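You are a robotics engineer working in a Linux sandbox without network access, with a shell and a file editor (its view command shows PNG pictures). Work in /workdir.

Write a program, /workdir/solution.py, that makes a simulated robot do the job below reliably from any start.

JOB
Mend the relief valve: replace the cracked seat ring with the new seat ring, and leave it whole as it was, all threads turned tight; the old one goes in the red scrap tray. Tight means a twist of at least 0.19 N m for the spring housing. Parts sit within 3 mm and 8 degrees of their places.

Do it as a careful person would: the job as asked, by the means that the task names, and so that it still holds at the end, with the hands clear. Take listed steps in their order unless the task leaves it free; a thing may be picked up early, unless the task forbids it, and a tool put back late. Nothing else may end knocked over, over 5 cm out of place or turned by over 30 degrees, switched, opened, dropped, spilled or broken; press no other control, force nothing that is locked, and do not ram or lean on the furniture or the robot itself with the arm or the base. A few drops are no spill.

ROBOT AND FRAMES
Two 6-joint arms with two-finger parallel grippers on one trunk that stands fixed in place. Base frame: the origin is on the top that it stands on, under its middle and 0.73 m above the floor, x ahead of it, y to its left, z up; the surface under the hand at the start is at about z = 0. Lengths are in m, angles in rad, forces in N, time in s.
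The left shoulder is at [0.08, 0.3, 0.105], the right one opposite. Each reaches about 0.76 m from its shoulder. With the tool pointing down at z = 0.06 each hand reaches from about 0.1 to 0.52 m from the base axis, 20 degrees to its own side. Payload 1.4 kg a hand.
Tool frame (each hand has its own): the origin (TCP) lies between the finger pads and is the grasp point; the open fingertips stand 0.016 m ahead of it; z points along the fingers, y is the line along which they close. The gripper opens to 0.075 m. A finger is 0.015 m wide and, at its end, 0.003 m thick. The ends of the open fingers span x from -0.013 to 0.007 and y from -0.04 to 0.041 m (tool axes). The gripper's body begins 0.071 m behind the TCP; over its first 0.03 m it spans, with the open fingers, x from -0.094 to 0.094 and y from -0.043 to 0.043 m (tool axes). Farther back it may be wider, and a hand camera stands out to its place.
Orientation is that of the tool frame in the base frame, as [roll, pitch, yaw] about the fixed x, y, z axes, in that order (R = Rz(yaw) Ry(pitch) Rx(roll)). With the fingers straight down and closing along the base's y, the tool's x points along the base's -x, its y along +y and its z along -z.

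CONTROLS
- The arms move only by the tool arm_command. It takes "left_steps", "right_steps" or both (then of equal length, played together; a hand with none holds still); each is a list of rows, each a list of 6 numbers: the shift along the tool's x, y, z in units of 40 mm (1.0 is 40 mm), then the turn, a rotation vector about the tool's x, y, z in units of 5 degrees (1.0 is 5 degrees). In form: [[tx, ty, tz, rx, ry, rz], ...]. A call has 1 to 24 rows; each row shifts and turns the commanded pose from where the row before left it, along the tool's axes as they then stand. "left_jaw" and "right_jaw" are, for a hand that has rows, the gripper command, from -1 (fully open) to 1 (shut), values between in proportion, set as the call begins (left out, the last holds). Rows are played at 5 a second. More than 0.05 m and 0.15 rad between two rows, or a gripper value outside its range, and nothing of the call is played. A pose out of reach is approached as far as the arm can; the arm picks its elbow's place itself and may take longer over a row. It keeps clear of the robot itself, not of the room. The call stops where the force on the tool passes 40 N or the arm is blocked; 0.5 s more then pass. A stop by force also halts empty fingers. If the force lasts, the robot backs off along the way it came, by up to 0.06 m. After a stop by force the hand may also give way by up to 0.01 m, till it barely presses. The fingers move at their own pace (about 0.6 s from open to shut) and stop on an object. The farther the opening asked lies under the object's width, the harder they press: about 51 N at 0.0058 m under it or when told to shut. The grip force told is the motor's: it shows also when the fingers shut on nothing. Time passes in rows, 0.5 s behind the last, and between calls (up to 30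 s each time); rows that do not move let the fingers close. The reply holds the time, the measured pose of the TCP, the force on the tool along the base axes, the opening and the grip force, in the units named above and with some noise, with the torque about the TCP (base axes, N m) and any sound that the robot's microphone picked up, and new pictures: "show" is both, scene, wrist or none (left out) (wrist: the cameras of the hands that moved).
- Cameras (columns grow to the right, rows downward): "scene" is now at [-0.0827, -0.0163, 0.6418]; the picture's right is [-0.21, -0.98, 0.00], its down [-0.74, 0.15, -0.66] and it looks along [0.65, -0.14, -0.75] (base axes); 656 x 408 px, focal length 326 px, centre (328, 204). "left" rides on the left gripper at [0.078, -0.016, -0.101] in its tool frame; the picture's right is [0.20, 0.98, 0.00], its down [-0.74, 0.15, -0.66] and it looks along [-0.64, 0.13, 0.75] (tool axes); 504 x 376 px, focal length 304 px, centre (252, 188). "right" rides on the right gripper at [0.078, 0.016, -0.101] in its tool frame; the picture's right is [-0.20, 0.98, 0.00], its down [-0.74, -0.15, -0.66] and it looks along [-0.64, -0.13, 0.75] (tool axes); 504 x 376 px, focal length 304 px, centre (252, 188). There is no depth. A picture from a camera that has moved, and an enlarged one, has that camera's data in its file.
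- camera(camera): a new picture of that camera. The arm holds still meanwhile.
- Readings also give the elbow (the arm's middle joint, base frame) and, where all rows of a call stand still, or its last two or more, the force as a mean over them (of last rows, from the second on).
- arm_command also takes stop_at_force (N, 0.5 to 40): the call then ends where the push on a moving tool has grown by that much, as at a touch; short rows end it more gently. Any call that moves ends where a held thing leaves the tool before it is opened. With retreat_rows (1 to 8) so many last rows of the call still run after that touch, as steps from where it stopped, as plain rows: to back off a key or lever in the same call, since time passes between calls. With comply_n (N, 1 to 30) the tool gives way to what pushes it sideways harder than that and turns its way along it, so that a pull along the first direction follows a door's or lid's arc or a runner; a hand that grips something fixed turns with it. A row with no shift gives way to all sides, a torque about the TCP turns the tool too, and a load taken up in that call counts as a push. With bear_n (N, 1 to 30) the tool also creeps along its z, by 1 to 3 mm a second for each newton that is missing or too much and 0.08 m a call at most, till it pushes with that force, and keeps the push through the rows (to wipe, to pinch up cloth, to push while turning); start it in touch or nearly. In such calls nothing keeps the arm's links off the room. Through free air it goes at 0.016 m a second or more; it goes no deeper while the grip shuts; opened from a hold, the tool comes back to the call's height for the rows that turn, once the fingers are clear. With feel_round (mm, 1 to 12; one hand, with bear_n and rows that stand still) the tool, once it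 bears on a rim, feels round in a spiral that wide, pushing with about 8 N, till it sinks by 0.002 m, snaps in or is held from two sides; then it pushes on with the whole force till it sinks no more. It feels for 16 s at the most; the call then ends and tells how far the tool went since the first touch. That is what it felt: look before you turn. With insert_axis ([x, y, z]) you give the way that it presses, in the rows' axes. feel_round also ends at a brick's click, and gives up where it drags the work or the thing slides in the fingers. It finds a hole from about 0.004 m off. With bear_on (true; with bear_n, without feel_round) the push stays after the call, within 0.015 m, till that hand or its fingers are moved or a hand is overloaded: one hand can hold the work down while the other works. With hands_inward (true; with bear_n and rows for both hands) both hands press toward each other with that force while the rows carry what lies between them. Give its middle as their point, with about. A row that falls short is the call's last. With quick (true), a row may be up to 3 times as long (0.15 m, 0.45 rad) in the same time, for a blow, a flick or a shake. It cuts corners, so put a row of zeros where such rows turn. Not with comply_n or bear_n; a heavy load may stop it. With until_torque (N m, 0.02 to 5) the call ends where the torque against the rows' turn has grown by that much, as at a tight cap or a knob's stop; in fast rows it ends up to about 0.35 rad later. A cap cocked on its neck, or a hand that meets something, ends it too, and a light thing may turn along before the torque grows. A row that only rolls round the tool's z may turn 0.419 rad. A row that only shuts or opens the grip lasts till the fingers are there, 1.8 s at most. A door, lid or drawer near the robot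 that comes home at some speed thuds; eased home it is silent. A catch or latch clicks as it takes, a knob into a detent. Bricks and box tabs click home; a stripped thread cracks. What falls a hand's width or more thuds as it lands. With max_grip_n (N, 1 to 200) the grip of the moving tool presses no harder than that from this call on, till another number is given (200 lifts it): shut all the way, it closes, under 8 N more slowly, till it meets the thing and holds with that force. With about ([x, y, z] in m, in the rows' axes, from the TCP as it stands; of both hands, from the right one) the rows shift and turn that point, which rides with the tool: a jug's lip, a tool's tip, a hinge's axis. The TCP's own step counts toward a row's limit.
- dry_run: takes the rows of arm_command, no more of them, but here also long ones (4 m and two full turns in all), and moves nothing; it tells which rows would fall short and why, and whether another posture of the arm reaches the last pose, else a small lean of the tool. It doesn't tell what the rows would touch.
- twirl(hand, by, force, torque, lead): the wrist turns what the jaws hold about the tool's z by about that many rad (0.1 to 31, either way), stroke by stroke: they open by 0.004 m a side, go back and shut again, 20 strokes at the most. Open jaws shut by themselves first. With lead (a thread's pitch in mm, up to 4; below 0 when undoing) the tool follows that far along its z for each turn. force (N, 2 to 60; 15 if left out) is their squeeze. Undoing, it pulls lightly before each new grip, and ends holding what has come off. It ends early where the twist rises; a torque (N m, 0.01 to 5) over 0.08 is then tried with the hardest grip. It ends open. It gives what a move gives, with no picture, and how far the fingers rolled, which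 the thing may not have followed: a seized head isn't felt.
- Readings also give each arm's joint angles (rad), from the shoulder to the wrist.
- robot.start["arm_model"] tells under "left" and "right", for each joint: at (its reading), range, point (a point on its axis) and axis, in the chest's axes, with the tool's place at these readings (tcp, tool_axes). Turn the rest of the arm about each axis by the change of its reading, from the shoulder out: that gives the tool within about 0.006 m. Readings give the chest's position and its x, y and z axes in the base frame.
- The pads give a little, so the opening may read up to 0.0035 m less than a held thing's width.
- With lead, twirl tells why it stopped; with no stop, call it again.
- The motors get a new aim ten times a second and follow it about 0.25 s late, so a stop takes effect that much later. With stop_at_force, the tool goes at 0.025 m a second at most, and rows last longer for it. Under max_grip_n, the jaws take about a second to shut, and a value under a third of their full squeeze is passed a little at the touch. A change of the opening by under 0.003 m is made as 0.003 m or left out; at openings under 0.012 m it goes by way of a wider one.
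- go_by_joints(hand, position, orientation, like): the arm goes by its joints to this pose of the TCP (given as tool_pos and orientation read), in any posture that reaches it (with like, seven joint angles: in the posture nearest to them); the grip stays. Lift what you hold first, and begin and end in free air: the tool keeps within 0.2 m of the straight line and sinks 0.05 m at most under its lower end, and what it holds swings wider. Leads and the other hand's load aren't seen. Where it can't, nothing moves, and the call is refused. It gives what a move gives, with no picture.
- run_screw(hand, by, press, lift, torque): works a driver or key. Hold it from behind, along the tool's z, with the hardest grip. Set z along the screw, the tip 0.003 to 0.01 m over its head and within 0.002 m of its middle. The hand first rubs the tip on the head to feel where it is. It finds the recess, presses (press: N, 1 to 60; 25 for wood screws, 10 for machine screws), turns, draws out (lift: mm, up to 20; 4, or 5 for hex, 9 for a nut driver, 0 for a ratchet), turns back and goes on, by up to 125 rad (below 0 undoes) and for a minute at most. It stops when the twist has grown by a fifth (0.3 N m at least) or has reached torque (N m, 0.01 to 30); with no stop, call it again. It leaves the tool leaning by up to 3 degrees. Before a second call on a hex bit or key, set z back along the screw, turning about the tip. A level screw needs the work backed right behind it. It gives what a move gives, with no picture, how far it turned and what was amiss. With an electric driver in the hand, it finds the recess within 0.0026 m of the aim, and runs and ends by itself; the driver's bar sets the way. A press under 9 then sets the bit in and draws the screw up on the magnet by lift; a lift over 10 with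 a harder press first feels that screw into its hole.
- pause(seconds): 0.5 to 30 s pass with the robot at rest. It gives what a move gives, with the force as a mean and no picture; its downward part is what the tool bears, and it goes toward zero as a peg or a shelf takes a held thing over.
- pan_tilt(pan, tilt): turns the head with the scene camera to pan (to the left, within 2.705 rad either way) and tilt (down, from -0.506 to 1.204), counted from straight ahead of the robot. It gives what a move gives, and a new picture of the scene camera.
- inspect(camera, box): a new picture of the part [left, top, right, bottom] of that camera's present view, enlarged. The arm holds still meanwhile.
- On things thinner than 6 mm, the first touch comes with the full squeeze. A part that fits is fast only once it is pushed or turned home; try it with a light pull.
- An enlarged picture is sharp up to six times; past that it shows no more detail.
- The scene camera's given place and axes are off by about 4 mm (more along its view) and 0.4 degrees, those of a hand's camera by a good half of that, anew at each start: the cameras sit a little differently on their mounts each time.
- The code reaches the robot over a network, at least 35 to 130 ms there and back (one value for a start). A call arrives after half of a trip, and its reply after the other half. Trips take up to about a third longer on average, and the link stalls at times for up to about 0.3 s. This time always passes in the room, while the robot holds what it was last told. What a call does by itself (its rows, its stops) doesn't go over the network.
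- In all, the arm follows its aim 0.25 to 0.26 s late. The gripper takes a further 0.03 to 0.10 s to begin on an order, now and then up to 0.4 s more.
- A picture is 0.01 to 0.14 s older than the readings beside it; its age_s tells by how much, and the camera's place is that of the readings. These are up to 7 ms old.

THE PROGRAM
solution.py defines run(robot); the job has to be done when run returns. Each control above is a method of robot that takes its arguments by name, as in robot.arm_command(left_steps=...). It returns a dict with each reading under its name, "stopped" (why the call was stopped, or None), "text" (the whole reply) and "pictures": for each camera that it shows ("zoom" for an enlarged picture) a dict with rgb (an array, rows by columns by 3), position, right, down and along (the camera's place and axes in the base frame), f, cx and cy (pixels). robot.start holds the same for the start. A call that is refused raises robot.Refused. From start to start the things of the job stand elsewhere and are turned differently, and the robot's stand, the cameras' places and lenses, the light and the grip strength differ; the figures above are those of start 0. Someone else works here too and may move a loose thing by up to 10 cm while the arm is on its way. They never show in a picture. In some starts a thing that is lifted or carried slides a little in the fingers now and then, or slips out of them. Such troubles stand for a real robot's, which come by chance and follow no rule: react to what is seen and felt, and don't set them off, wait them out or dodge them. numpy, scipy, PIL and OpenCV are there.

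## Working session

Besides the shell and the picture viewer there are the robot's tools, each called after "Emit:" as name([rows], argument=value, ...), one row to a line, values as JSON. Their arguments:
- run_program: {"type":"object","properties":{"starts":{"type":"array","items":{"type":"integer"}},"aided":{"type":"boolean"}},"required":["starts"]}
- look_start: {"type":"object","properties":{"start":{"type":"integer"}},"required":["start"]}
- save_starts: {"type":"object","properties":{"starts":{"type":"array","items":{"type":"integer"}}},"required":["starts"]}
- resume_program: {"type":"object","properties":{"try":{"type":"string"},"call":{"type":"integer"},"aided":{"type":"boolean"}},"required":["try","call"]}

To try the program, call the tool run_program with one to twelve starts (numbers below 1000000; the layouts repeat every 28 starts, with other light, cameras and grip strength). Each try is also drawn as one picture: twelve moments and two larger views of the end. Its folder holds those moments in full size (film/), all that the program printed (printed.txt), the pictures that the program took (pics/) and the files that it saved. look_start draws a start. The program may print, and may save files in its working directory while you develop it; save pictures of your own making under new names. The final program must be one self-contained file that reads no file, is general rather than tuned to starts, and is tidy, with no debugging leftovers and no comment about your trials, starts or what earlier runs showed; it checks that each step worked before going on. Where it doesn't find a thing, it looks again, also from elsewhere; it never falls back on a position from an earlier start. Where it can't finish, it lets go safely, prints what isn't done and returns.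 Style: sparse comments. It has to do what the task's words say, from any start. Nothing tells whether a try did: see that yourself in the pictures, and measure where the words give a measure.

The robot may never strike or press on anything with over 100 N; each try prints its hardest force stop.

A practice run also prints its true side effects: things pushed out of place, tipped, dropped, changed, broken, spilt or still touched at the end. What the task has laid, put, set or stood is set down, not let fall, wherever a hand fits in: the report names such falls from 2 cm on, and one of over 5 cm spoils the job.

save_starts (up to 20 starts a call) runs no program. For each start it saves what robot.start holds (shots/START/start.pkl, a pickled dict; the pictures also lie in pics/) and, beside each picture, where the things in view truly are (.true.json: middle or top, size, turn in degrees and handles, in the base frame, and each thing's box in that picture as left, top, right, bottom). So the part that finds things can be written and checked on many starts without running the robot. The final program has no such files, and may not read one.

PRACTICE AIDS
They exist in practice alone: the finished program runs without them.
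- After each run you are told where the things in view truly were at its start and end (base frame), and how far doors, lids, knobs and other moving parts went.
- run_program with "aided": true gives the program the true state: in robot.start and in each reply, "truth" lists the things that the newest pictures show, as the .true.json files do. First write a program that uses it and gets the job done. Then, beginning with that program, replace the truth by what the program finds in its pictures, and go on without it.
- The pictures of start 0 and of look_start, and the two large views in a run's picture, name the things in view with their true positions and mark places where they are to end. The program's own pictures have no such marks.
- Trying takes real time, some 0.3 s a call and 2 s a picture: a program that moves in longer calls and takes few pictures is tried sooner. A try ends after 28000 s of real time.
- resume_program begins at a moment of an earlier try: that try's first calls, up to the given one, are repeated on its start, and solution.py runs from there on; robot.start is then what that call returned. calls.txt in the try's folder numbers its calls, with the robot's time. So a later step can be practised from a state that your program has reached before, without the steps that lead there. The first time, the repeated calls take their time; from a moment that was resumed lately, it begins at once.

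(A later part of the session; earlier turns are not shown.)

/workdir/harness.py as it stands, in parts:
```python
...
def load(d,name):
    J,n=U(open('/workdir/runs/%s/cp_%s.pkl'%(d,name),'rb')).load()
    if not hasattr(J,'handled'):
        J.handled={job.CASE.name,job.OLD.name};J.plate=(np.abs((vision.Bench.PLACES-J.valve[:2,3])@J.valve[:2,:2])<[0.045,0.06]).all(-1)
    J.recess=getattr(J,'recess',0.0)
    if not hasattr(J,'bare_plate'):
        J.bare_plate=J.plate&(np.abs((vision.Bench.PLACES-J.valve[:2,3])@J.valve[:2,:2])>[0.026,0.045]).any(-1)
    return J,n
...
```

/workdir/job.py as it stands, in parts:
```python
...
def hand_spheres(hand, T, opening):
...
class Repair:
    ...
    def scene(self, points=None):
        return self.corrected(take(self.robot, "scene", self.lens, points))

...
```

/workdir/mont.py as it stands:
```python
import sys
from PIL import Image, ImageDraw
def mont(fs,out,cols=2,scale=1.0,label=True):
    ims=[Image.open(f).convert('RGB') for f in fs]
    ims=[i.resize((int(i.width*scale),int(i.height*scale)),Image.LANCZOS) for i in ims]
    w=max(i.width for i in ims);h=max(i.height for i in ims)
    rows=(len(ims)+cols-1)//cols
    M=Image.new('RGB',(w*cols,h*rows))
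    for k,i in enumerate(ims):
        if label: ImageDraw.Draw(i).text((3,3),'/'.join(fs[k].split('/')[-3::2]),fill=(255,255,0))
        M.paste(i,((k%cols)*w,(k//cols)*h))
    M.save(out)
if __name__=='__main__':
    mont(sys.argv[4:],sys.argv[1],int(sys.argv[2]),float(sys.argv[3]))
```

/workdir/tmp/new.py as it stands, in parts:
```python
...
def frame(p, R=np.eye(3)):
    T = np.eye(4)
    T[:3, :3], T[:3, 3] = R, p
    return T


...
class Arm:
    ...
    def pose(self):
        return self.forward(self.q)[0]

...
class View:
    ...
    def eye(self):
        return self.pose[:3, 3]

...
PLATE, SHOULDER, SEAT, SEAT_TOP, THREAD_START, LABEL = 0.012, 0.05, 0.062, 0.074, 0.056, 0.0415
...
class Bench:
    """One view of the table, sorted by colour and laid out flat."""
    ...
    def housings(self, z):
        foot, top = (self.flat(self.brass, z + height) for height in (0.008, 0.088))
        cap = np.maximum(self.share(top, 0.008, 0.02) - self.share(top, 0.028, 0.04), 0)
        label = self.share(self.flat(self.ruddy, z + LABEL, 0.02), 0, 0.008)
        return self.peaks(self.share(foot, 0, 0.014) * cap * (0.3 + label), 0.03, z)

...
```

View /workdir/tmp/m.png

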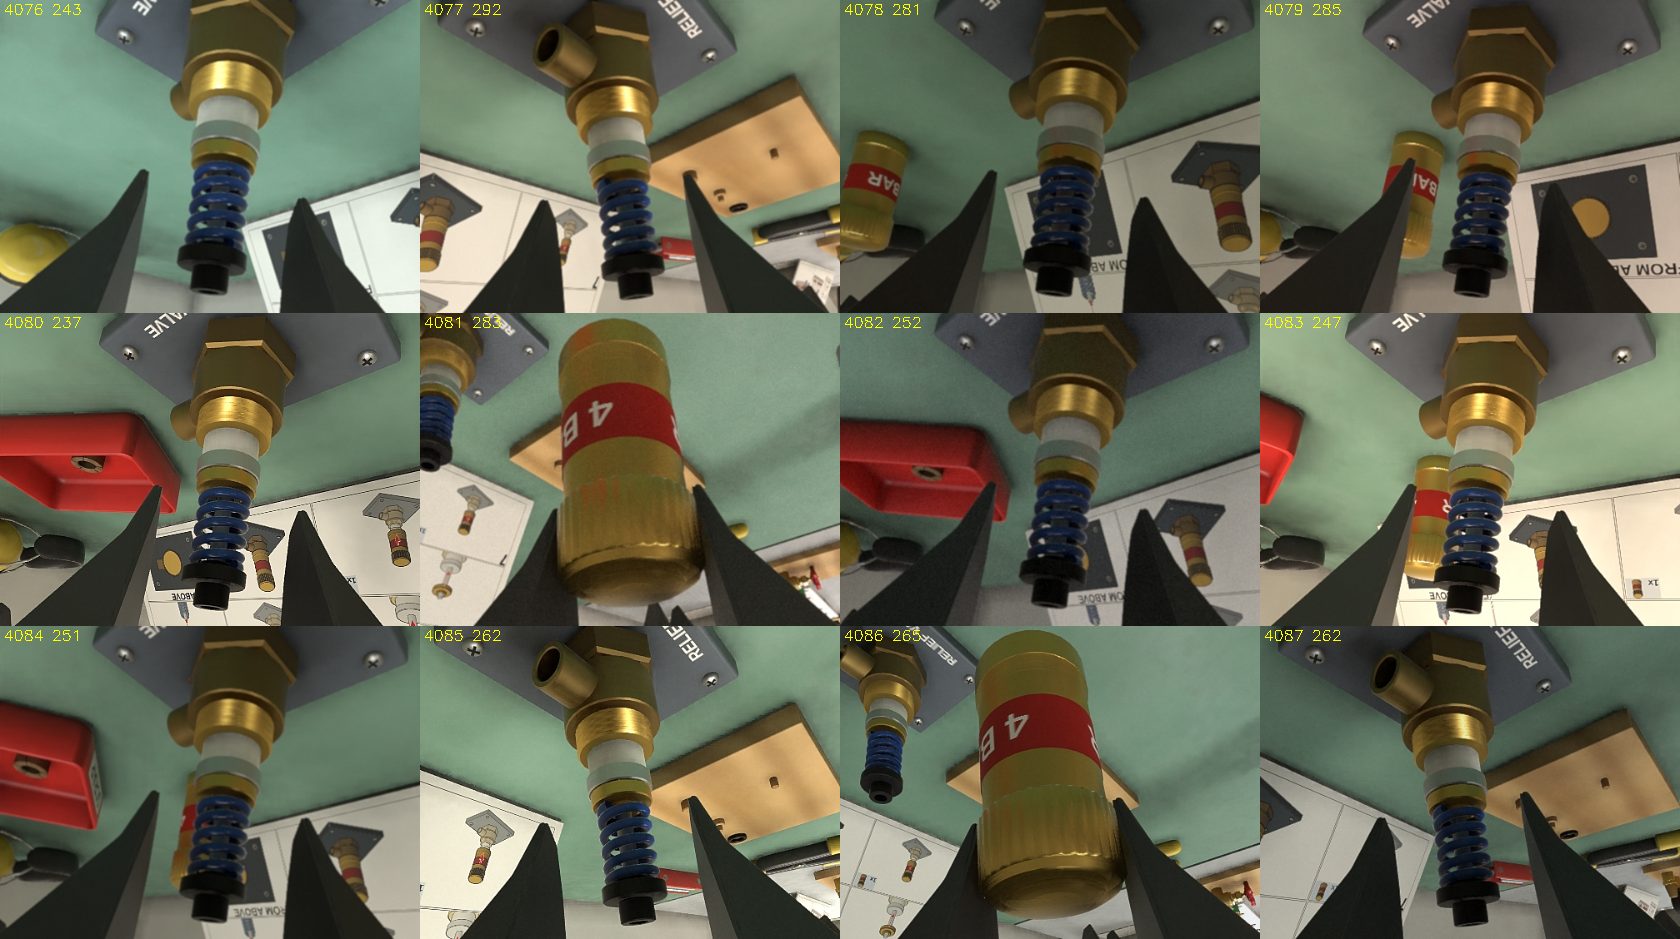

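Emit:
run_program(starts=[4088,4089,4090,4091,4092,4093,4094,4095,4096,4097,4098,4099])

```text
start 4088: the program ran to its end; ended at 613 s after 362 calls; force stops 0; side effects: none; picture: runs/095_start4088/film.png
truly, at the start (base frame, m): spring housing middle [0.33, -0.02, 0.097], turned -90.0 degrees; scrap top [0.259, -0.209, 0.004], turned -99.0 degrees; small parts board middle [0.34, 0.2, 0.015], turned -90.0 degrees; red scrap tray middle [0.259, -0.209, 0.018], turned -99.0 degrees; hex key set middle [0.54, 0.4, 0.014], turned -80.0 degrees; spring clamp middle [0.369, 0.5, 0.012], turned -20.0 degrees; ear defenders middle [0.42, -0.51, 0.041], turned -78.0 degrees; relief valve leaflet middle [0.572, -0.092, 0.133], turned -87.0 degrees
truly, at the end (base frame, m): spring housing middle [0.33, -0.02, 0.097], turned -91.0 degrees; cracked seat ring middle [0.263, -0.209, 0.01], turned -113.0 degrees; scrap top [0.259, -0.209, 0.004], turned -99.0 degrees; small parts board middle [0.34, 0.2, 0.015], turned -90.0 degrees; ear defenders middle [0.42, -0.51, 0.041], turned -78.0 degrees; red scrap tray middle [0.259, -0.209, 0.018], turned -99.0 degrees; spring clamp middle [0.369, 0.5, 0.012], turned -20.0 degrees; hex key set middle [0.54, 0.4, 0.014], turned -80.0 degrees; relief valve leaflet middle [0.572, -0.092, 0.133], turned -87.0 degrees
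The relief valve is mended.

start 4089: the program ran to its end; ended at 621 s after 363 calls; force stops 0; side effects: none; picture: runs/095_start4089/film.png
truly, at the start (base frame, m): new seat ring middle [0.235, 0.106, 0.006], turned 126.0 degrees; spring housing middle [0.33, 0.18, 0.097], turned -90.0 degrees; scrap top [0.329, -0.14, 0.004], turned -97.0 degrees; ear defenders middle [0.42, -0.31, 0.041], turned -78.0 degrees; small parts board middle [0.34, 0.4, 0.015], turned -90.0 degrees; red scrap tray middle [0.329, -0.14, 0.018], turned -97.0 degrees; relief valve leaflet middle [0.56, 0.105, 0.133], turned -101.0 degrees; hex key set middle [0.54, 0.6, 0.014], turned -80.0 degrees
truly, at the end (base frame, m): valve poppet middle [0.331, 0.18, 0.101], turned -90.0 degrees; spring plate middle [0.331, 0.18, 0.086], turned -90.0 degrees; spring housing middle [0.33, 0.18, 0.097], turned -90.0 degrees; cracked seat ring middle [0.334, -0.141, 0.01], turned -128.0 degrees; scrap top [0.33, -0.14, 0.004], turned -97.0 degrees; ear defenders middle [0.42, -0.31, 0.041], turned -78.0 degrees; small parts board middle [0.34, 0.4, 0.015], turned -90.0 degrees; red scrap tray middle [0.33, -0.14, 0.018], turned -97.0 degrees; spring clamp middle [0.369, 0.7, 0.012], turned -20.0 degrees; hex key set middle [0.54, 0.6, 0.014], turned -80.0 degrees; relief valve leaflet middle [0.56, 0.105, 0.133], turned -101.0 degrees
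The relief valve is mended.

start 4090: the program ran to its end; ended at 641 s after 355 calls; force stops 0; side effects: none; picture: runs/095_start4090/film.png
truly, at the start (base frame, m): new seat ring middle [0.237, -0.038, 0.006], turned -57.0 degrees; spring housing middle [0.33, -0.02, 0.097], turned -90.0 degrees; scrap top [0.356, -0.222, 0.004], turned -104.0 degrees; red scrap tray middle [0.356, -0.222, 0.018], turned -104.0 degrees; small parts board middle [0.34, 0.2, 0.015], turned -90.0 degrees; hex key set middle [0.54, 0.4, 0.014], turned -80.0 degrees; spring clamp middle [0.369, 0.5, 0.012], turned -20.0 degrees; ear defenders middle [0.42, -0.51, 0.041], turned -78.0 degrees; relief valve leaflet middle [0.592, -0.131, 0.133], turned -91.0 degrees
truly, at the end (base frame, m): spring housing middle [0.33, -0.02, 0.097], turned -91.0 degrees; cracked seat ring middle [0.358, -0.224, 0.01], turned -123.0 degrees; scrap top [0.356, -0.222, 0.004], turned -104.0 degrees; red scrap tray middle [0.356, -0.222, 0.018], turned -104.0 degrees; small parts board middle [0.34, 0.2, 0.015], turned -90.0 degrees; ear defenders middle [0.42, -0.51, 0.041], turned -78.0 degrees; spring clamp middle [0.369, 0.5, 0.012], turned -20.0 degrees; hex key set middle [0.54, 0.4, 0.014], turned -80.0 degrees; relief valve leaflet middle [0.592, -0.131, 0.133], turned -91.0 degrees
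The relief valve is mended.

start 4091: the program ran to its end; ended at 625 s after 365 calls; force stops 0; side effects: none; picture: runs/095_start4091/film.png
truly, at the start (base frame, m): new seat ring middle [0.262, 0.027, 0.006], turned 68.0 degrees; spring housing middle [0.33, 0.18, 0.097], turned -90.0 degrees; scrap top [0.372, -0.132, 0.004], turned -67.0 degrees; ear defenders middle [0.42, -0.31, 0.041], turned -78.0 degrees; small parts board middle [0.34, 0.4, 0.015], turned -90.0 degrees; red scrap tray middle [0.372, -0.132, 0.018], turned -67.0 degrees; relief valve leaflet middle [0.604, 0.085, 0.133], turned -85.0 degrees; hex key set middle [0.54, 0.6, 0.014], turned -80.0 degrees
truly, at the end (base frame, m): valve poppet middle [0.33, 0.18, 0.101], turned -89.0 degrees; spring plate middle [0.331, 0.179, 0.086], turned -89.0 degrees; spring housing middle [0.33, 0.18, 0.097], turned -90.0 degrees; cracked seat ring middle [0.374, -0.134, 0.01], turned -119.0 degrees; scrap top [0.371, -0.134, 0.004], turned -67.0 degrees; ear defenders middle [0.42, -0.31, 0.041], turned -78.0 degrees; small parts board middle [0.34, 0.4, 0.015], turned -90.0 degrees; red scrap tray middle [0.371, -0.134, 0.018], turned -67.0 degrees; spring clamp middle [0.369, 0.7, 0.012], turned -20.0 degrees; hex key set middle [0.54, 0.6, 0.014], turned -80.0 degrees
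The relief valve is mended.

start 4092: the program ran to its end; ended at 568 s after 318 calls; force stops 0; side effects: none; picture: runs/095_start4092/film.png
truly, at the start (base frame, m): new seat ring middle [0.229, 0.007, 0.006], turned -173.0 degrees; spring housing middle [0.33, -0.02, 0.097], turned -90.0 degrees; scrap top [0.288, -0.186, 0.004], turned 7.0 degrees; small parts board middle [0.34, 0.2, 0.015], turned -90.0 degrees; red scrap tray middle [0.288, -0.186, 0.018], turned 7.0 degrees; hex key set middle [0.54, 0.4, 0.014], turned -80.0 degrees; spring clamp middle [0.369, 0.5, 0.012], turned -20.0 degrees; ear defenders middle [0.42, -0.51, 0.041], turned -78.0 degrees; relief valve leaflet middle [0.612, -0.145, 0.133], turned -94.0 degrees; air silencer middle [0.35, 0.705, 0.044], turned -90.0 degrees
truly, at the end (base frame, m): spring housing middle [0.33, -0.02, 0.097], turned -90.0 degrees; cracked seat ring middle [0.289, -0.186, 0.01], turned -108.0 degrees; scrap top [0.288, -0.186, 0.004], turned 7.0 degrees; small parts board middle [0.34, 0.2, 0.015], turned -90.0 degrees; ear defenders middle [0.42, -0.51, 0.041], turned -78.0 degrees; red scrap tray middle [0.288, -0.186, 0.018], turned 7.0 degrees; spring clamp middle [0.369, 0.5, 0.012], turned -20.0 degrees; hex key set middle [0.54, 0.4, 0.014], turned -80.0 degrees; relief valve leaflet middle [0.612, -0.145, 0.133], turned -94.0 degrees
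The relief valve is mended.

start 4093: the program ran to its end; ended at 617 s after 340 calls; force stops 0; side effects: none; picture: runs/095_start4093/film.png
truly, at the start (base frame, m): new seat ring middle [0.251, -0.111, 0.006], turned 75.0 degrees; spring housing middle [0.33, -0.02, 0.097], turned -90.0 degrees; scrap top [0.317, -0.221, 0.004], turned -87.0 degrees; small parts board middle [0.34, 0.2, 0.015], turned -90.0 degrees; red scrap tray middle [0.317, -0.221, 0.018], turned -87.0 degrees; hex key set middle [0.54, 0.4, 0.014], turned -80.0 degrees; spring clamp middle [0.369, 0.5, 0.012], turned -20.0 degrees; ear defenders middle [0.42, -0.51, 0.041], turned -78.0 degrees; relief valve leaflet middle [0.549, 0.003, 0.133], turned -89.0 degrees; air silencer middle [0.35, 0.705, 0.044], turned -90.0 degrees; wheel valve middle [0.261, 0.713, 0.045], turned -98.0 degrees
truly, at the end (base frame, m): spring housing middle [0.33, -0.02, 0.097], turned -90.0 degrees; cracked seat ring middle [0.316, -0.22, 0.01], turned -118.0 degrees; scrap top [0.317, -0.221, 0.004], turned -87.0 degrees; small parts board middle [0.34, 0.2, 0.015], turned -90.0 degrees; red scrap tray middle [0.317, -0.221, 0.018], turned -87.0 degrees; ear defenders middle [0.42, -0.51, 0.041], turned -78.0 degrees; spring clamp middle [0.369, 0.5, 0.012], turned -20.0 degrees; hex key set middle [0.54, 0.4, 0.014], turned -80.0 degrees; relief valve leaflet middle [0.549, 0.003, 0.133], turned -89.0 degrees
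The relief valve is mended.

start 4094: the program ran to its end; ended at 584 s after 353 calls; force stops 0; side effects: none; picture: runs/095_start4094/film.png
truly, at the start (base frame, m): new seat ring middle [0.227, 0.238, 0.006], turned -133.0 degrees; spring housing middle [0.33, 0.18, 0.097], turned -90.0 degrees; scrap top [0.343, -0.117, 0.004], turned -64.0 degrees; ear defenders middle [0.42, -0.31, 0.041], turned -78.0 degrees; small parts board middle [0.34, 0.4, 0.015], turned -90.0 degrees; red scrap tray middle [0.343, -0.117, 0.018], turned -64.0 degrees; relief valve leaflet middle [0.592, 0.071, 0.133], turned -99.0 degrees; hex key set middle [0.54, 0.6, 0.014], turned -80.0 degrees; spring clamp middle [0.369, 0.7, 0.012], turned -20.0 degrees
truly, at the end (base frame, m): valve poppet middle [0.33, 0.181, 0.101], turned -89.0 degrees; spring housing middle [0.33, 0.18, 0.097], turned -90.0 degrees; cracked seat ring middle [0.347, -0.113, 0.01], turned -122.0 degrees; scrap top [0.343, -0.117, 0.004], turned -64.0 degrees; ear defenders middle [0.42, -0.31, 0.041], turned -78.0 degrees; small parts board middle [0.34, 0.4, 0.015], turned -90.0 degrees; red scrap tray middle [0.343, -0.117, 0.018], turned -64.0 degrees; spring clamp middle [0.369, 0.7, 0.012], turned -20.0 degrees; hex key set middle [0.54, 0.6, 0.014], turned -80.0 degrees; relief valve leaflet middle [0.592, 0.071, 0.133], turned -99.0 degrees
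The relief valve is mended.

start 4095: the program ran to its end; ended at 742 s after 495 calls; force stops 0; side effects: none; picture: runs/095_start4095/film.png
truly, at the start (base frame, m): new seat ring middle [0.325, -0.016, 0.006], turned 150.0 degrees; spring housing middle [0.33, 0.18, 0.097], turned -90.0 degrees; scrap top [0.283, -0.127, 0.004], turned -95.0 degrees; ear defenders middle [0.42, -0.31, 0.041], turned -78.0 degrees; small parts board middle [0.34, 0.4, 0.015], turned -90.0 degrees; red scrap tray middle [0.283, -0.127, 0.018], turned -95.0 degrees; relief valve leaflet middle [0.581, 0.047, 0.133], turned -80.0 degrees; hex key set middle [0.54, 0.6, 0.014], turned -80.0 degrees; spring clamp middle [0.369, 0.7, 0.012], turned -20.0 degrees
truly, at the end (base frame, m): spring housing middle [0.33, 0.18, 0.097], turned -119.0 degrees; cracked seat ring middle [0.285, -0.122, 0.01], turned -131.0 degrees; scrap top [0.283, -0.127, 0.004], turned -95.0 degrees; ear defenders middle [0.42, -0.31, 0.041], turned -78.0 degrees; small parts board middle [0.34, 0.4, 0.015], turned -90.0 degrees; red scrap tray middle [0.283, -0.127, 0.018], turned -95.0 degrees; spring clamp middle [0.369, 0.7, 0.012], turned -20.0 degrees; hex key set middle [0.54, 0.6, 0.014], turned -80.0 degrees; relief valve leaflet middle [0.581, 0.047, 0.133], turned -80.0 degrees
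the spring housing slipped out of the fingers
The relief valve is mended.

start 4096: the program ran to its end; ended at 576 s after 315 calls; force stops 0; side effects: none; picture: runs/095_start4096/film.png
truly, at the start (base frame, m): new seat ring middle [0.424, 0.066, 0.006], turned 86.0 degrees; spring housing middle [0.33, -0.02, 0.097], turned -90.0 degrees; scrap top [0.373, -0.186, 0.004], turned 0.0 degrees; small parts board middle [0.34, 0.2, 0.015], turned -90.0 degrees; red scrap tray middle [0.373, -0.186, 0.018], turned 0.0 degrees; hex key set middle [0.54, 0.4, 0.014], turned -80.0 degrees; spring clamp middle [0.369, 0.5, 0.012], turned -20.0 degrees; ear defenders middle [0.42, -0.51, 0.041], turned -78.0 degrees; relief valve leaflet middle [0.573, 0.107, 0.133], turned -90.0 degrees; air silencer middle [0.35, 0.705, 0.044], turned -90.0 degrees
truly, at the end (base frame, m): spring housing middle [0.33, -0.02, 0.097], turned -91.0 degrees; cracked seat ring middle [0.374, -0.187, 0.01], turned -116.0 degrees; scrap top [0.373, -0.186, 0.004], turned 0.0 degrees; small parts board middle [0.34, 0.2, 0.015], turned -90.0 degrees; ear defenders middle [0.42, -0.51, 0.041], turned -78.0 degrees; red scrap tray middle [0.373, -0.186, 0.018], turned 0.0 degrees; spring clamp middle [0.369, 0.5, 0.012], turned -20.0 degrees; hex key set middle [0.54, 0.4, 0.014], turned -80.0 degrees; relief valve leaflet middle [0.573, 0.107, 0.133], turned -90.0 degrees
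The relief valve is mended.

start 4097: the program ran to its end; ended at 692 s after 455 calls; force stops 0; side effects: none; picture: runs/095_start4097/film.png
truly, at the start (base frame, m): new seat ring middle [0.447, 0.033, 0.006], turned 123.0 degrees; spring housing middle [0.33, -0.02, 0.097], turned -90.0 degrees; scrap top [0.244, -0.226, 0.004], turned -127.0 degrees; small parts board middle [0.34, 0.2, 0.015], turned -90.0 degrees; red scrap tray middle [0.244, -0.226, 0.018], turned -127.0 degrees; hex key set middle [0.54, 0.4, 0.014], turned -80.0 degrees; spring clamp middle [0.369, 0.5, 0.012], turned -20.0 degrees; ear defenders middle [0.42, -0.51, 0.041], turned -78.0 degrees; relief valve leaflet middle [0.591, -0.034, 0.133], turned -86.0 degrees
truly, at the end (base frame, m): spring housing middle [0.33, -0.02, 0.097], turned -132.0 degrees; cracked seat ring middle [0.247, -0.227, 0.01], turned -126.0 degrees; scrap top [0.244, -0.226, 0.004], turned -127.0 degrees; small parts board middle [0.34, 0.2, 0.015], turned -90.0 degrees; ear defenders middle [0.42, -0.51, 0.041], turned -78.0 degrees; red scrap tray middle [0.244, -0.226, 0.018], turned -127.0 degrees; spring clamp middle [0.369, 0.5, 0.012], turned -20.0 degrees; hex key set middle [0.54, 0.4, 0.014], turned -80.0 degrees; relief valve leaflet middle [0.591, -0.034, 0.133], turned -86.0 degrees
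the poppet and spring slipped out of the fingers
The relief valve is mended.

start 4098: the program ran to its end; ended at 635 s after 359 calls; force stops 0; side effects: none; picture: runs/095_start4098/film.png
truly, at the start (base frame, m): new seat ring middle [0.408, 0.024, 0.006], turned -24.0 degrees; spring housing middle [0.33, -0.02, 0.097], turned -90.0 degrees; scrap top [0.168, -0.104, 0.004], turned -52.0 degrees; small parts board middle [0.34, 0.2, 0.015], turned -90.0 degrees; hex key set middle [0.54, 0.4, 0.014], turned -80.0 degrees; spring clamp middle [0.369, 0.5, 0.012], turned -20.0 degrees; ear defenders middle [0.42, -0.51, 0.041], turned -78.0 degrees; relief valve leaflet middle [0.59, 0.076, 0.133], turned -93.0 degrees; red scrap tray middle [0.168, -0.104, 0.018], turned -52.0 degrees
truly, at the end (base frame, m): spring housing middle [0.33, -0.02, 0.097], turned -91.0 degrees; cracked seat ring middle [0.169, -0.104, 0.01], turned -74.0 degrees; scrap top [0.168, -0.104, 0.004], turned -52.0 degrees; small parts board middle [0.34, 0.2, 0.015], turned -90.0 degrees; ear defenders middle [0.42, -0.51, 0.041], turned -78.0 degrees; spring clamp middle [0.369, 0.5, 0.012], turned -20.0 degrees; hex key set middle [0.54, 0.4, 0.014], turned -80.0 degrees; relief valve leaflet middle [0.59, 0.076, 0.133], turned -93.0 degrees; red scrap tray middle [0.168, -0.104, 0.018], turned -52.0 degrees
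The relief valve is mended.

start 4099: the program ran to its end; ended at 592 s after 336 calls; force stops 0; side effects: none; picture: runs/095_start4099/film.png
truly, at the start (base frame, m): new seat ring middle [0.412, -0.104, 0.006], turned -84.0 degrees; spring housing middle [0.33, -0.02, 0.097], turned -90.0 degrees; scrap top [0.161, 0.004, 0.004], turned -60.0 degrees; small parts board middle [0.34, 0.2, 0.015], turned -90.0 degrees; hex key set middle [0.54, 0.4, 0.014], turned -80.0 degrees; spring clamp middle [0.369, 0.5, 0.012], turned -20.0 degrees; ear defenders middle [0.42, -0.51, 0.041], turned -78.0 degrees; relief valve leaflet middle [0.593, -0.146, 0.133], turned -93.0 degrees; red scrap tray middle [0.161, 0.004, 0.018], turned -60.0 degrees
truly, at the end (base frame, m): spring housing middle [0.33, -0.02, 0.097], turned -91.0 degrees; cracked seat ring middle [0.163, 0.003, 0.01], turned -63.0 degrees; scrap top [0.161, 0.004, 0.004], turned -60.0 degrees; small parts board middle [0.34, 0.2, 0.015], turned -90.0 degrees; ear defenders middle [0.42, -0.51, 0.041], turned -78.0 degrees; spring clamp middle [0.369, 0.5, 0.012], turned -20.0 degrees; hex key set middle [0.54, 0.4, 0.014], turned -80.0 degrees; relief valve leaflet middle [0.593, -0.146, 0.133], turned -93.0 degrees; red scrap tray middle [0.161, 0.004, 0.018], turned -60.0 degrees
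The relief valve is mended.
```

```bash
cd /workdir && cat > tmp/seq.py <<'E'
import sys,glob,json,cv2,numpy as np
d=sys.argv[1];a,b=int(sys.argv[2]),int(sys.argv[3]);step=int(sys.argv[4]) if len(sys.argv)>4 else 1
fs=[f for f in sorted(glob.glob('runs/%s/pics/*zoom.png'%d)) if a<=int(f[-12:-9])<=b][::step]
W,H=200,150;C=9
M=np.zeros((H*((len(fs)+C-1)//C),W*C,3),np.uint8)
for i,f in enumerate(fs):
    im=cv2.resize(cv2.imread(f),(W,H),interpolation=cv2.INTER_AREA);cv2.putText(im,f[-12:-9],(3,14),0,.5,(0,255,255))
    M[i//C*H:i//C*H+H,i%C*W:i%C*W+W]=im
cv2.imwrite(sys.argv[5] if len(sys.argv)>5 else 'tmp/m.png',M);print(len(fs))
E
for s in 4095 4097; do ls runs/095_start$s/pics/*zoom.png | wc -l; ls runs/095_start$s/pics/*.png | tail -1; done
python tmp/seq.py 095_start4097 60 999 2 tmp/a.png; python tmp/seq.py 095_start4095 240 999 2 tmp/b.png
```

```text
133
runs/095_start4095/pics/540_zoom.png
126
runs/095_start4097/pics/497_zoom.png
58
47
```

View /workdir/tmp/a.png

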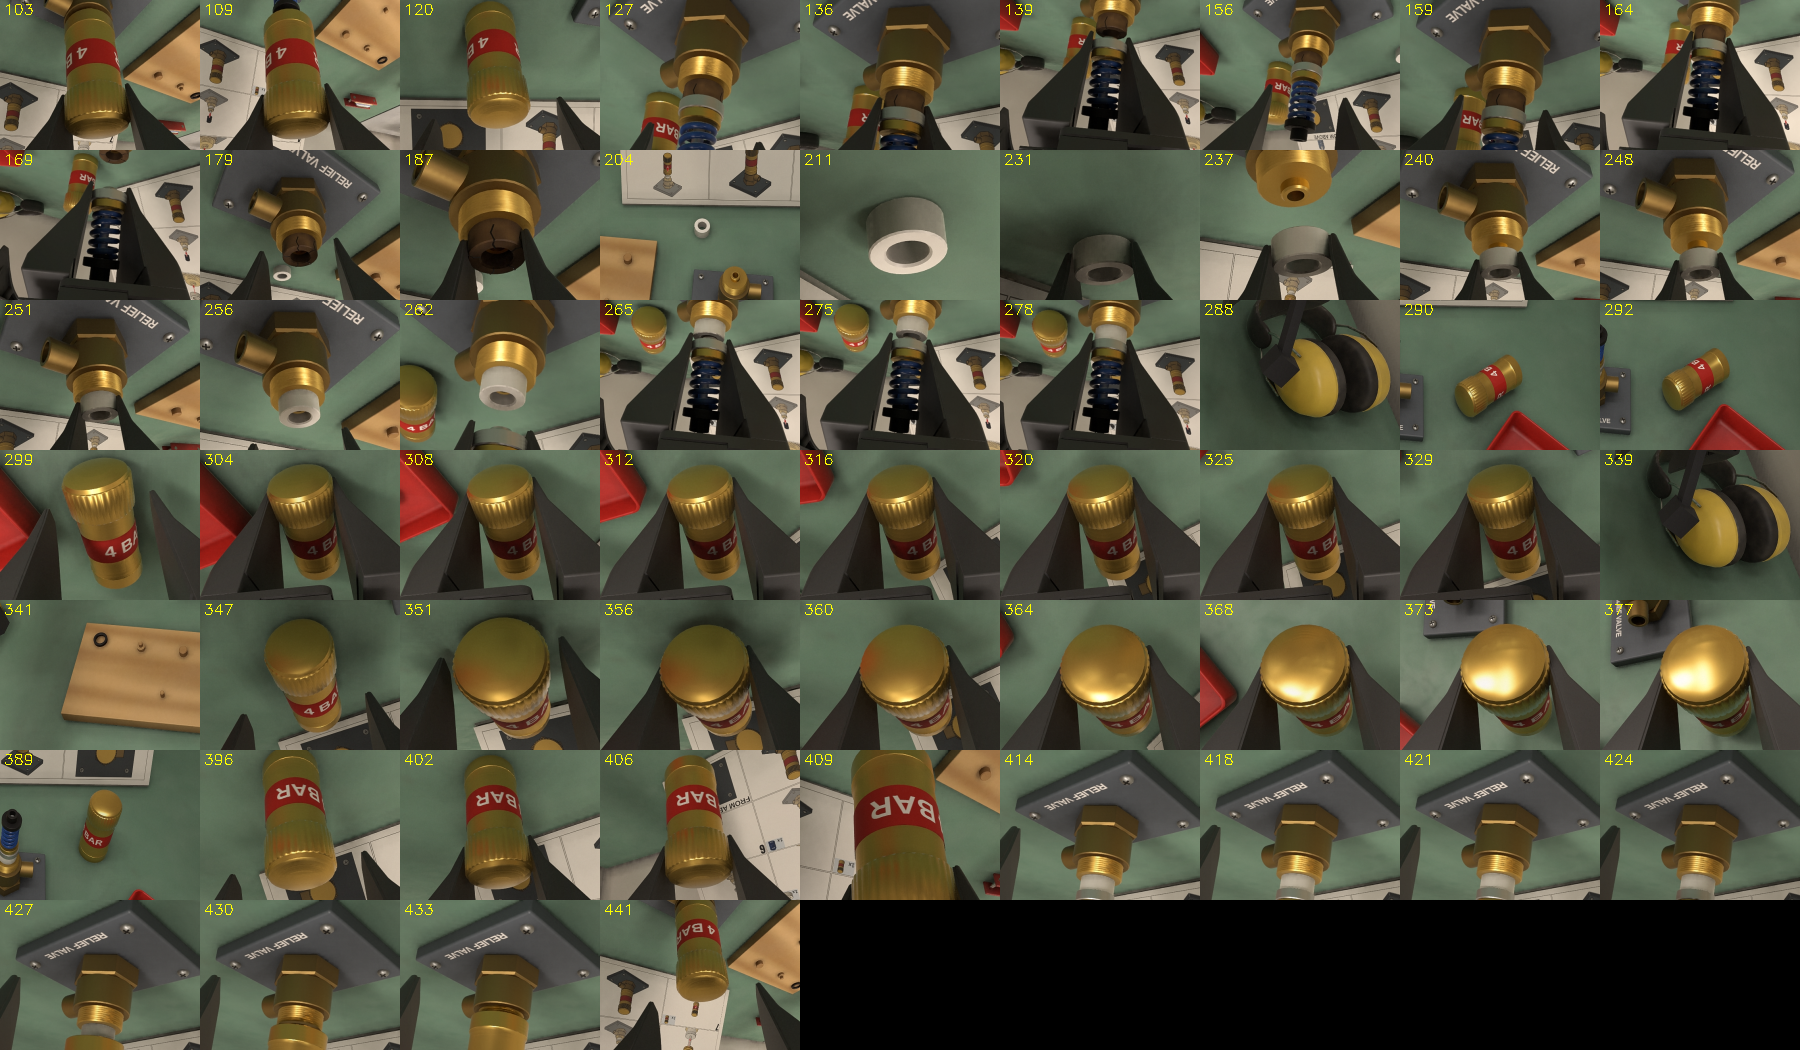

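View /workdir/tmp/b.png

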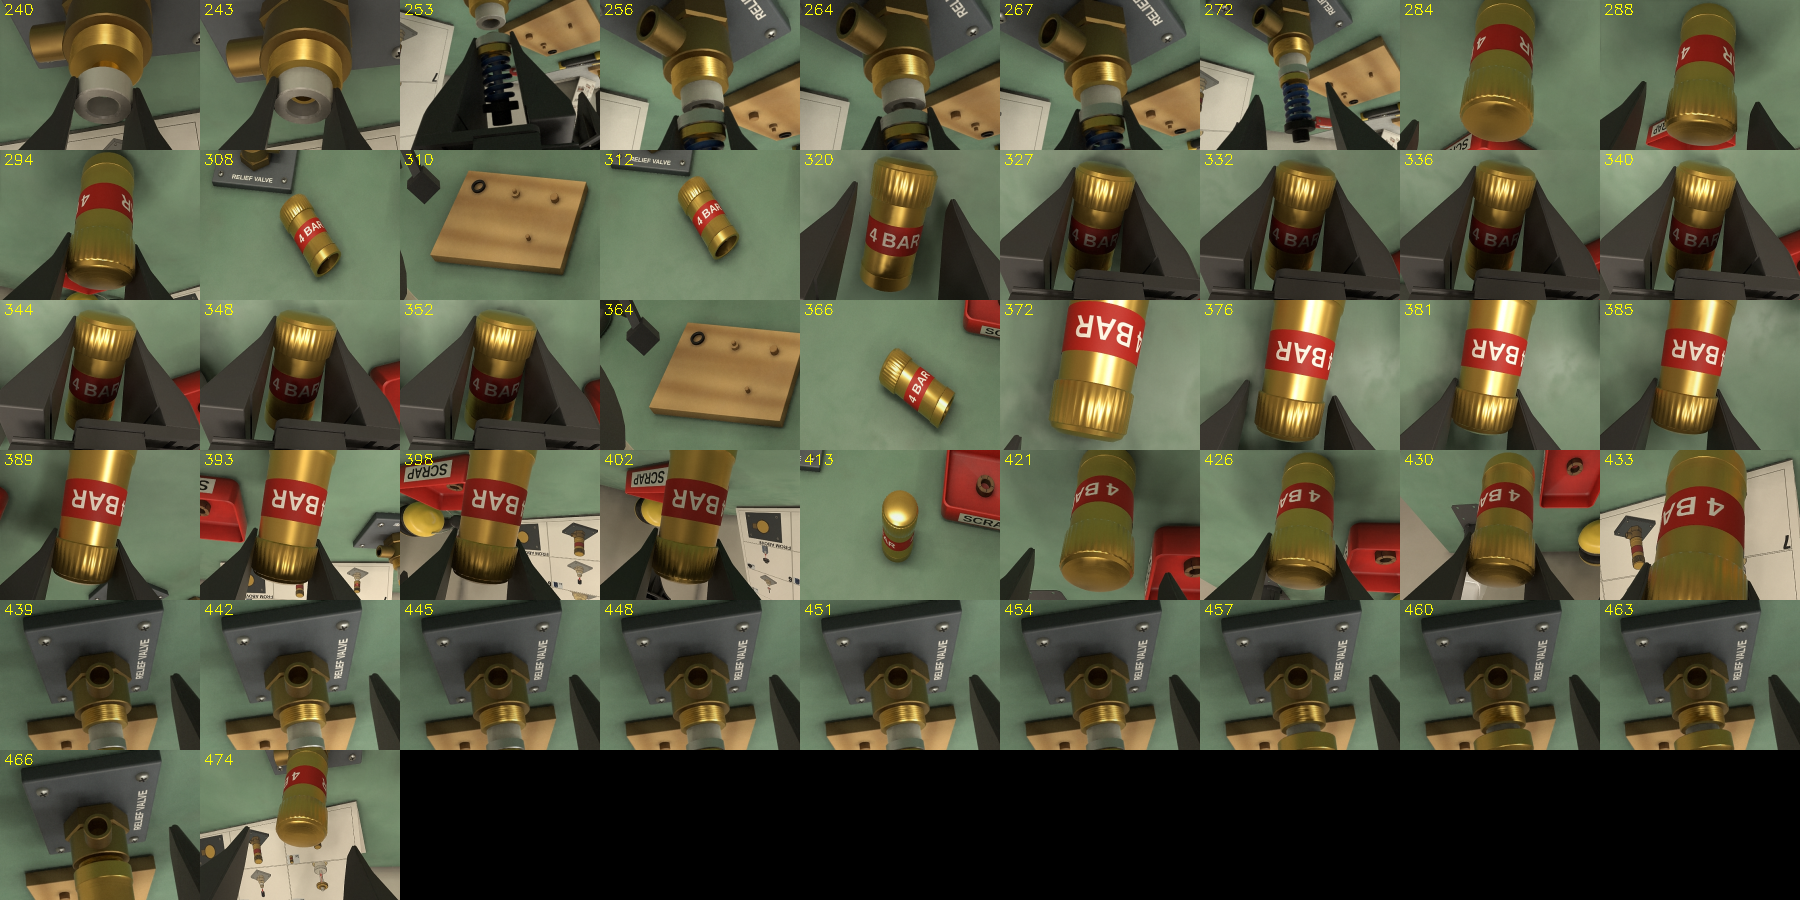

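```bash
cd /workdir && ls runs/095_start4097/pics | grep "scene.png" | tr '\n' ' '; ls runs/095_start4097/film; python - <<'E'
import glob,cv2,numpy as np
fs=[f for f in sorted(glob.glob('runs/095_start4097/pics/*scene.png')) if 120<=int(f[-13:-10])<=295]
ims=[]
for f in fs[:16]:
    im=cv2.imread(f)[40:300,200:560];im=cv2.resize(im,(450,325));cv2.putText(im,f[-13:-10],(3,14),0,.5,(0,255,255));ims.append(im)
while len(ims)%4: ims.append(0*ims[0])
cv2.imwrite('tmp/m.png',np.vstack([np.hstack(ims[i:i+4]) for i in range(0,len(ims),4)]))
E
```

```text
000_scene.png 001_scene.png 010_scene.png 011_scene.png 123_scene.png 153_scene.png 172_scene.png 173_scene.png 174_scene.png 201_scene.png 203_scene.png 206_scene.png 287_scene.png 294_scene.png 337_scene.png 344_scene.png 388_scene.png 391_scene.png 00_0s.png
01_21s.png
02_77s.png
03_121s.png
04_182s.png
05_252s.png
06_309s.png
07_383s.png
08_444s.png
09_491s.png
10_614s.png
11_692s.png
```

View /workdir/tmp/m.png

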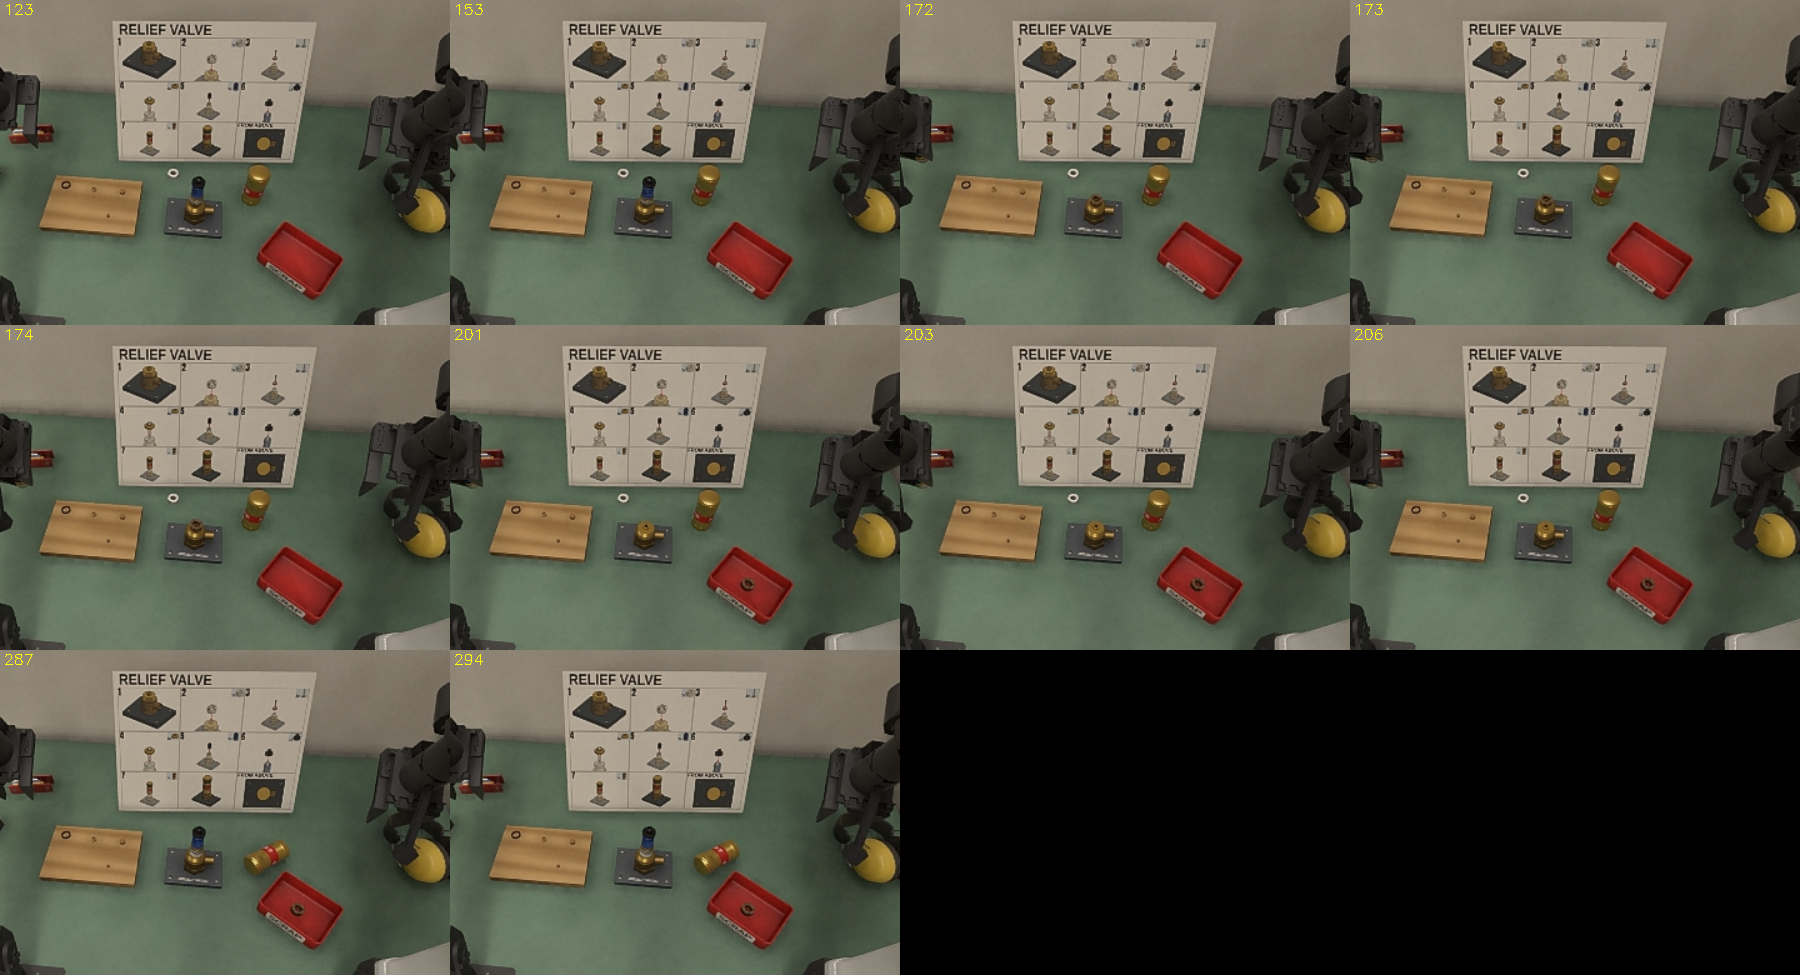

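```bash
cd /workdir && cat > tmp/cl.py <<'E'
import sys,glob,json,numpy as np
sys.path.insert(0,'/workdir')
from job import *
from PIL import Image
np.set_printoptions(precision=3,suppress=True,linewidth=170)
d='runs/095_start4097/pics/'
def V(f):
    j=json.load(open(f));j['rgb']=np.array(Image.open(f.replace('.json','.png')).convert('RGB'));return View(j)
v=V(d+'206_scene.json');B=Bench(v)
H=[s for s in B.housings(0)];print([h[:3,3] for h in H]);H=H[0]
print('valve',[h[:3,3] for h in Bench(V(d+'001_scene.json')).housings(SHOULDER)][:1])
cam=frame([0.078,0.016,-0.101],Rotation.from_matrix(np.column_stack([[-0.2,0.98,0],[-0.74,-0.15,-0.66],[-0.64,-0.13,0.75]])).as_matrix())
class Hd: camera=cam
for f in sorted(glob.glob(d+'*.json')):
    k=int(f.split('/')[-1][:3])
    if not 204<=k<=262 or 'scene' in f: continue
    v=V(f)
    if v.eye[2]>0.5: continue
    T=v.pose@inv(cam);c,r=hand_spheres(Hd,T,0.042)
    g=np.hypot(np.maximum(norm(c[:,:2]-H[:2,3],axis=1)-0.022,0),np.maximum(c[:,2]-0.093,0))-r
    print(f[-14:-5],'tcp',T[:3,3],'z',T[:3,2],'eye',v.eye,'gap %.3f'%g.min(),g.argmin())
E
python tmp/cl.py; sed -n 183,240p runs/095_start4097/calls.txt | awk '{printf "%s:%s:%s ", $1,$2,substr($4,1,3)}'; python mont.py tmp/m.png 3 1.0 runs/095_start4097/film/06_309s.png runs/095_start4097/film/07_383s.png $(ls runs/095_start4097/pics/2[0-5]?_*.png | awk -F/ '{k=substr($4,1,3)+0; if(k>206&&k<=240)print}' | head -7)
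```

```text
[array([ 0.4  , -0.148,  0.   ]), array([ 0.488, -0.168,  0.   ]), array([ 0.382, -0.548,  0.   ]), array([0.308, 0.232, 0.   ])]
valve [array([ 0.334, -0.024,  0.05 ])]
/209_zoom tcp [ 0.437 -0.01   0.079] z [ 0.144  0.567 -0.811] eye [ 0.391 -0.124  0.115] gap -0.003 13
/211_zoom tcp [0.442 0.007 0.068] z [ 0.18   0.562 -0.807] eye [ 0.392 -0.106  0.103] gap -0.002 17
/213_zoom tcp [0.439 0.043 0.066] z [ 0.178  0.6   -0.78 ] eye [ 0.388 -0.071  0.096] gap 0.030 17
/231_zoom tcp [0.446 0.029 0.021] z [ 0.201  0.481 -0.853] eye [ 0.388 -0.076  0.066] gap 0.026 17
/233_zoom tcp [0.444 0.029 0.031] z [ 0.193  0.475 -0.858] eye [ 0.387 -0.077  0.078] gap 0.025 17
/237_zoom tcp [ 0.325 -0.023  0.11 ] z [ 0.336  0.374 -0.864] eye [ 0.233 -0.098  0.159] gap 0.082 3
/238_zoom tcp [ 0.325 -0.023  0.11 ] z [ 0.336  0.375 -0.864] eye [ 0.233 -0.098  0.159] gap 0.082 3
/240_zoom tcp [ 0.324 -0.023  0.09 ] z [ 0.361  0.37  -0.856] eye [ 0.23  -0.097  0.136] gap 0.073 3
/241_zoom tcp [ 0.324 -0.023  0.09 ] z [ 0.361  0.37  -0.856] eye [ 0.23  -0.097  0.136] gap 0.073 3
/248_zoom tcp [ 0.326 -0.022  0.091] z [ 0.368  0.374 -0.851] eye [ 0.231 -0.097  0.136] gap 0.074 3
/249_zoom tcp [ 0.326 -0.022  0.091] z [ 0.368  0.374 -0.852] eye [ 0.231 -0.097  0.136] gap 0.074 3
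/251_zoom tcp [ 0.326 -0.021  0.082] z [ 0.355  0.36  -0.863] eye [ 0.232 -0.095  0.13 ] gap 0.070 3
/252_zoom tcp [ 0.326 -0.022  0.082] z [ 0.355  0.36  -0.863] eye [ 0.232 -0.095  0.13 ] gap 0.070 3
/256_zoom tcp [ 0.307 -0.037  0.119] z [ 0.352  0.361 -0.863] eye [ 0.214 -0.111  0.167] gap 0.090 2
/261_zoom tcp [ 0.324 -0.017  0.11 ] z [ 0.35  -0.419 -0.838] eye [0.232 0.061 0.153] gap 0.110 0
/262_zoom tcp [ 0.324 -0.017  0.11 ] z [ 0.349 -0.419 -0.838] eye [0.231 0.061 0.153] gap 0.110 0
183:319.7:ins 184:320.5:arm 185:321.3:arm 186:322.1:arm 187:322.9:arm 188:323.7:arm 189:324.7:arm 190:325.5:arm 191:326.2:arm 192:327.0:arm 193:327.7:arm 194:328.5:arm 195:329.3:arm 196:330.0:arm 197:330.8:arm 198:331.5:arm 199:334.5:arm 200:334.5:ins 201:336.1:arm 202:336.2:ins 203:337.8:arm 204:339.6:arm 205:340.6:arm 206:340.6:ins 207:340.7:ins 208:342.2:arm 209:342.2:ins 210:342.4:ins 211:343.2:arm 212:343.9:arm 213:344.7:arm 214:345.4:arm 215:346.2:arm 216:346.3:ins 217:346.4:ins 218:347.8:arm 219:347.9:ins 220:348.1:ins 221:348.9:arm 222:350.1:arm 223:351.4:arm 224:351.5:ins 225:352.4:arm 226:355.6:arm 227:359.0:arm 228:360.1:arm 229:360.1:ins 230:360.2:ins 231:361.5:arm 232:361.5:ins 233:361.7:ins 234:362.5:arm 235:363.2:arm 236:364.0:arm 237:364.8:arm 238:365.5:arm 239:366.3:arm 240:367.0:arm 
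```

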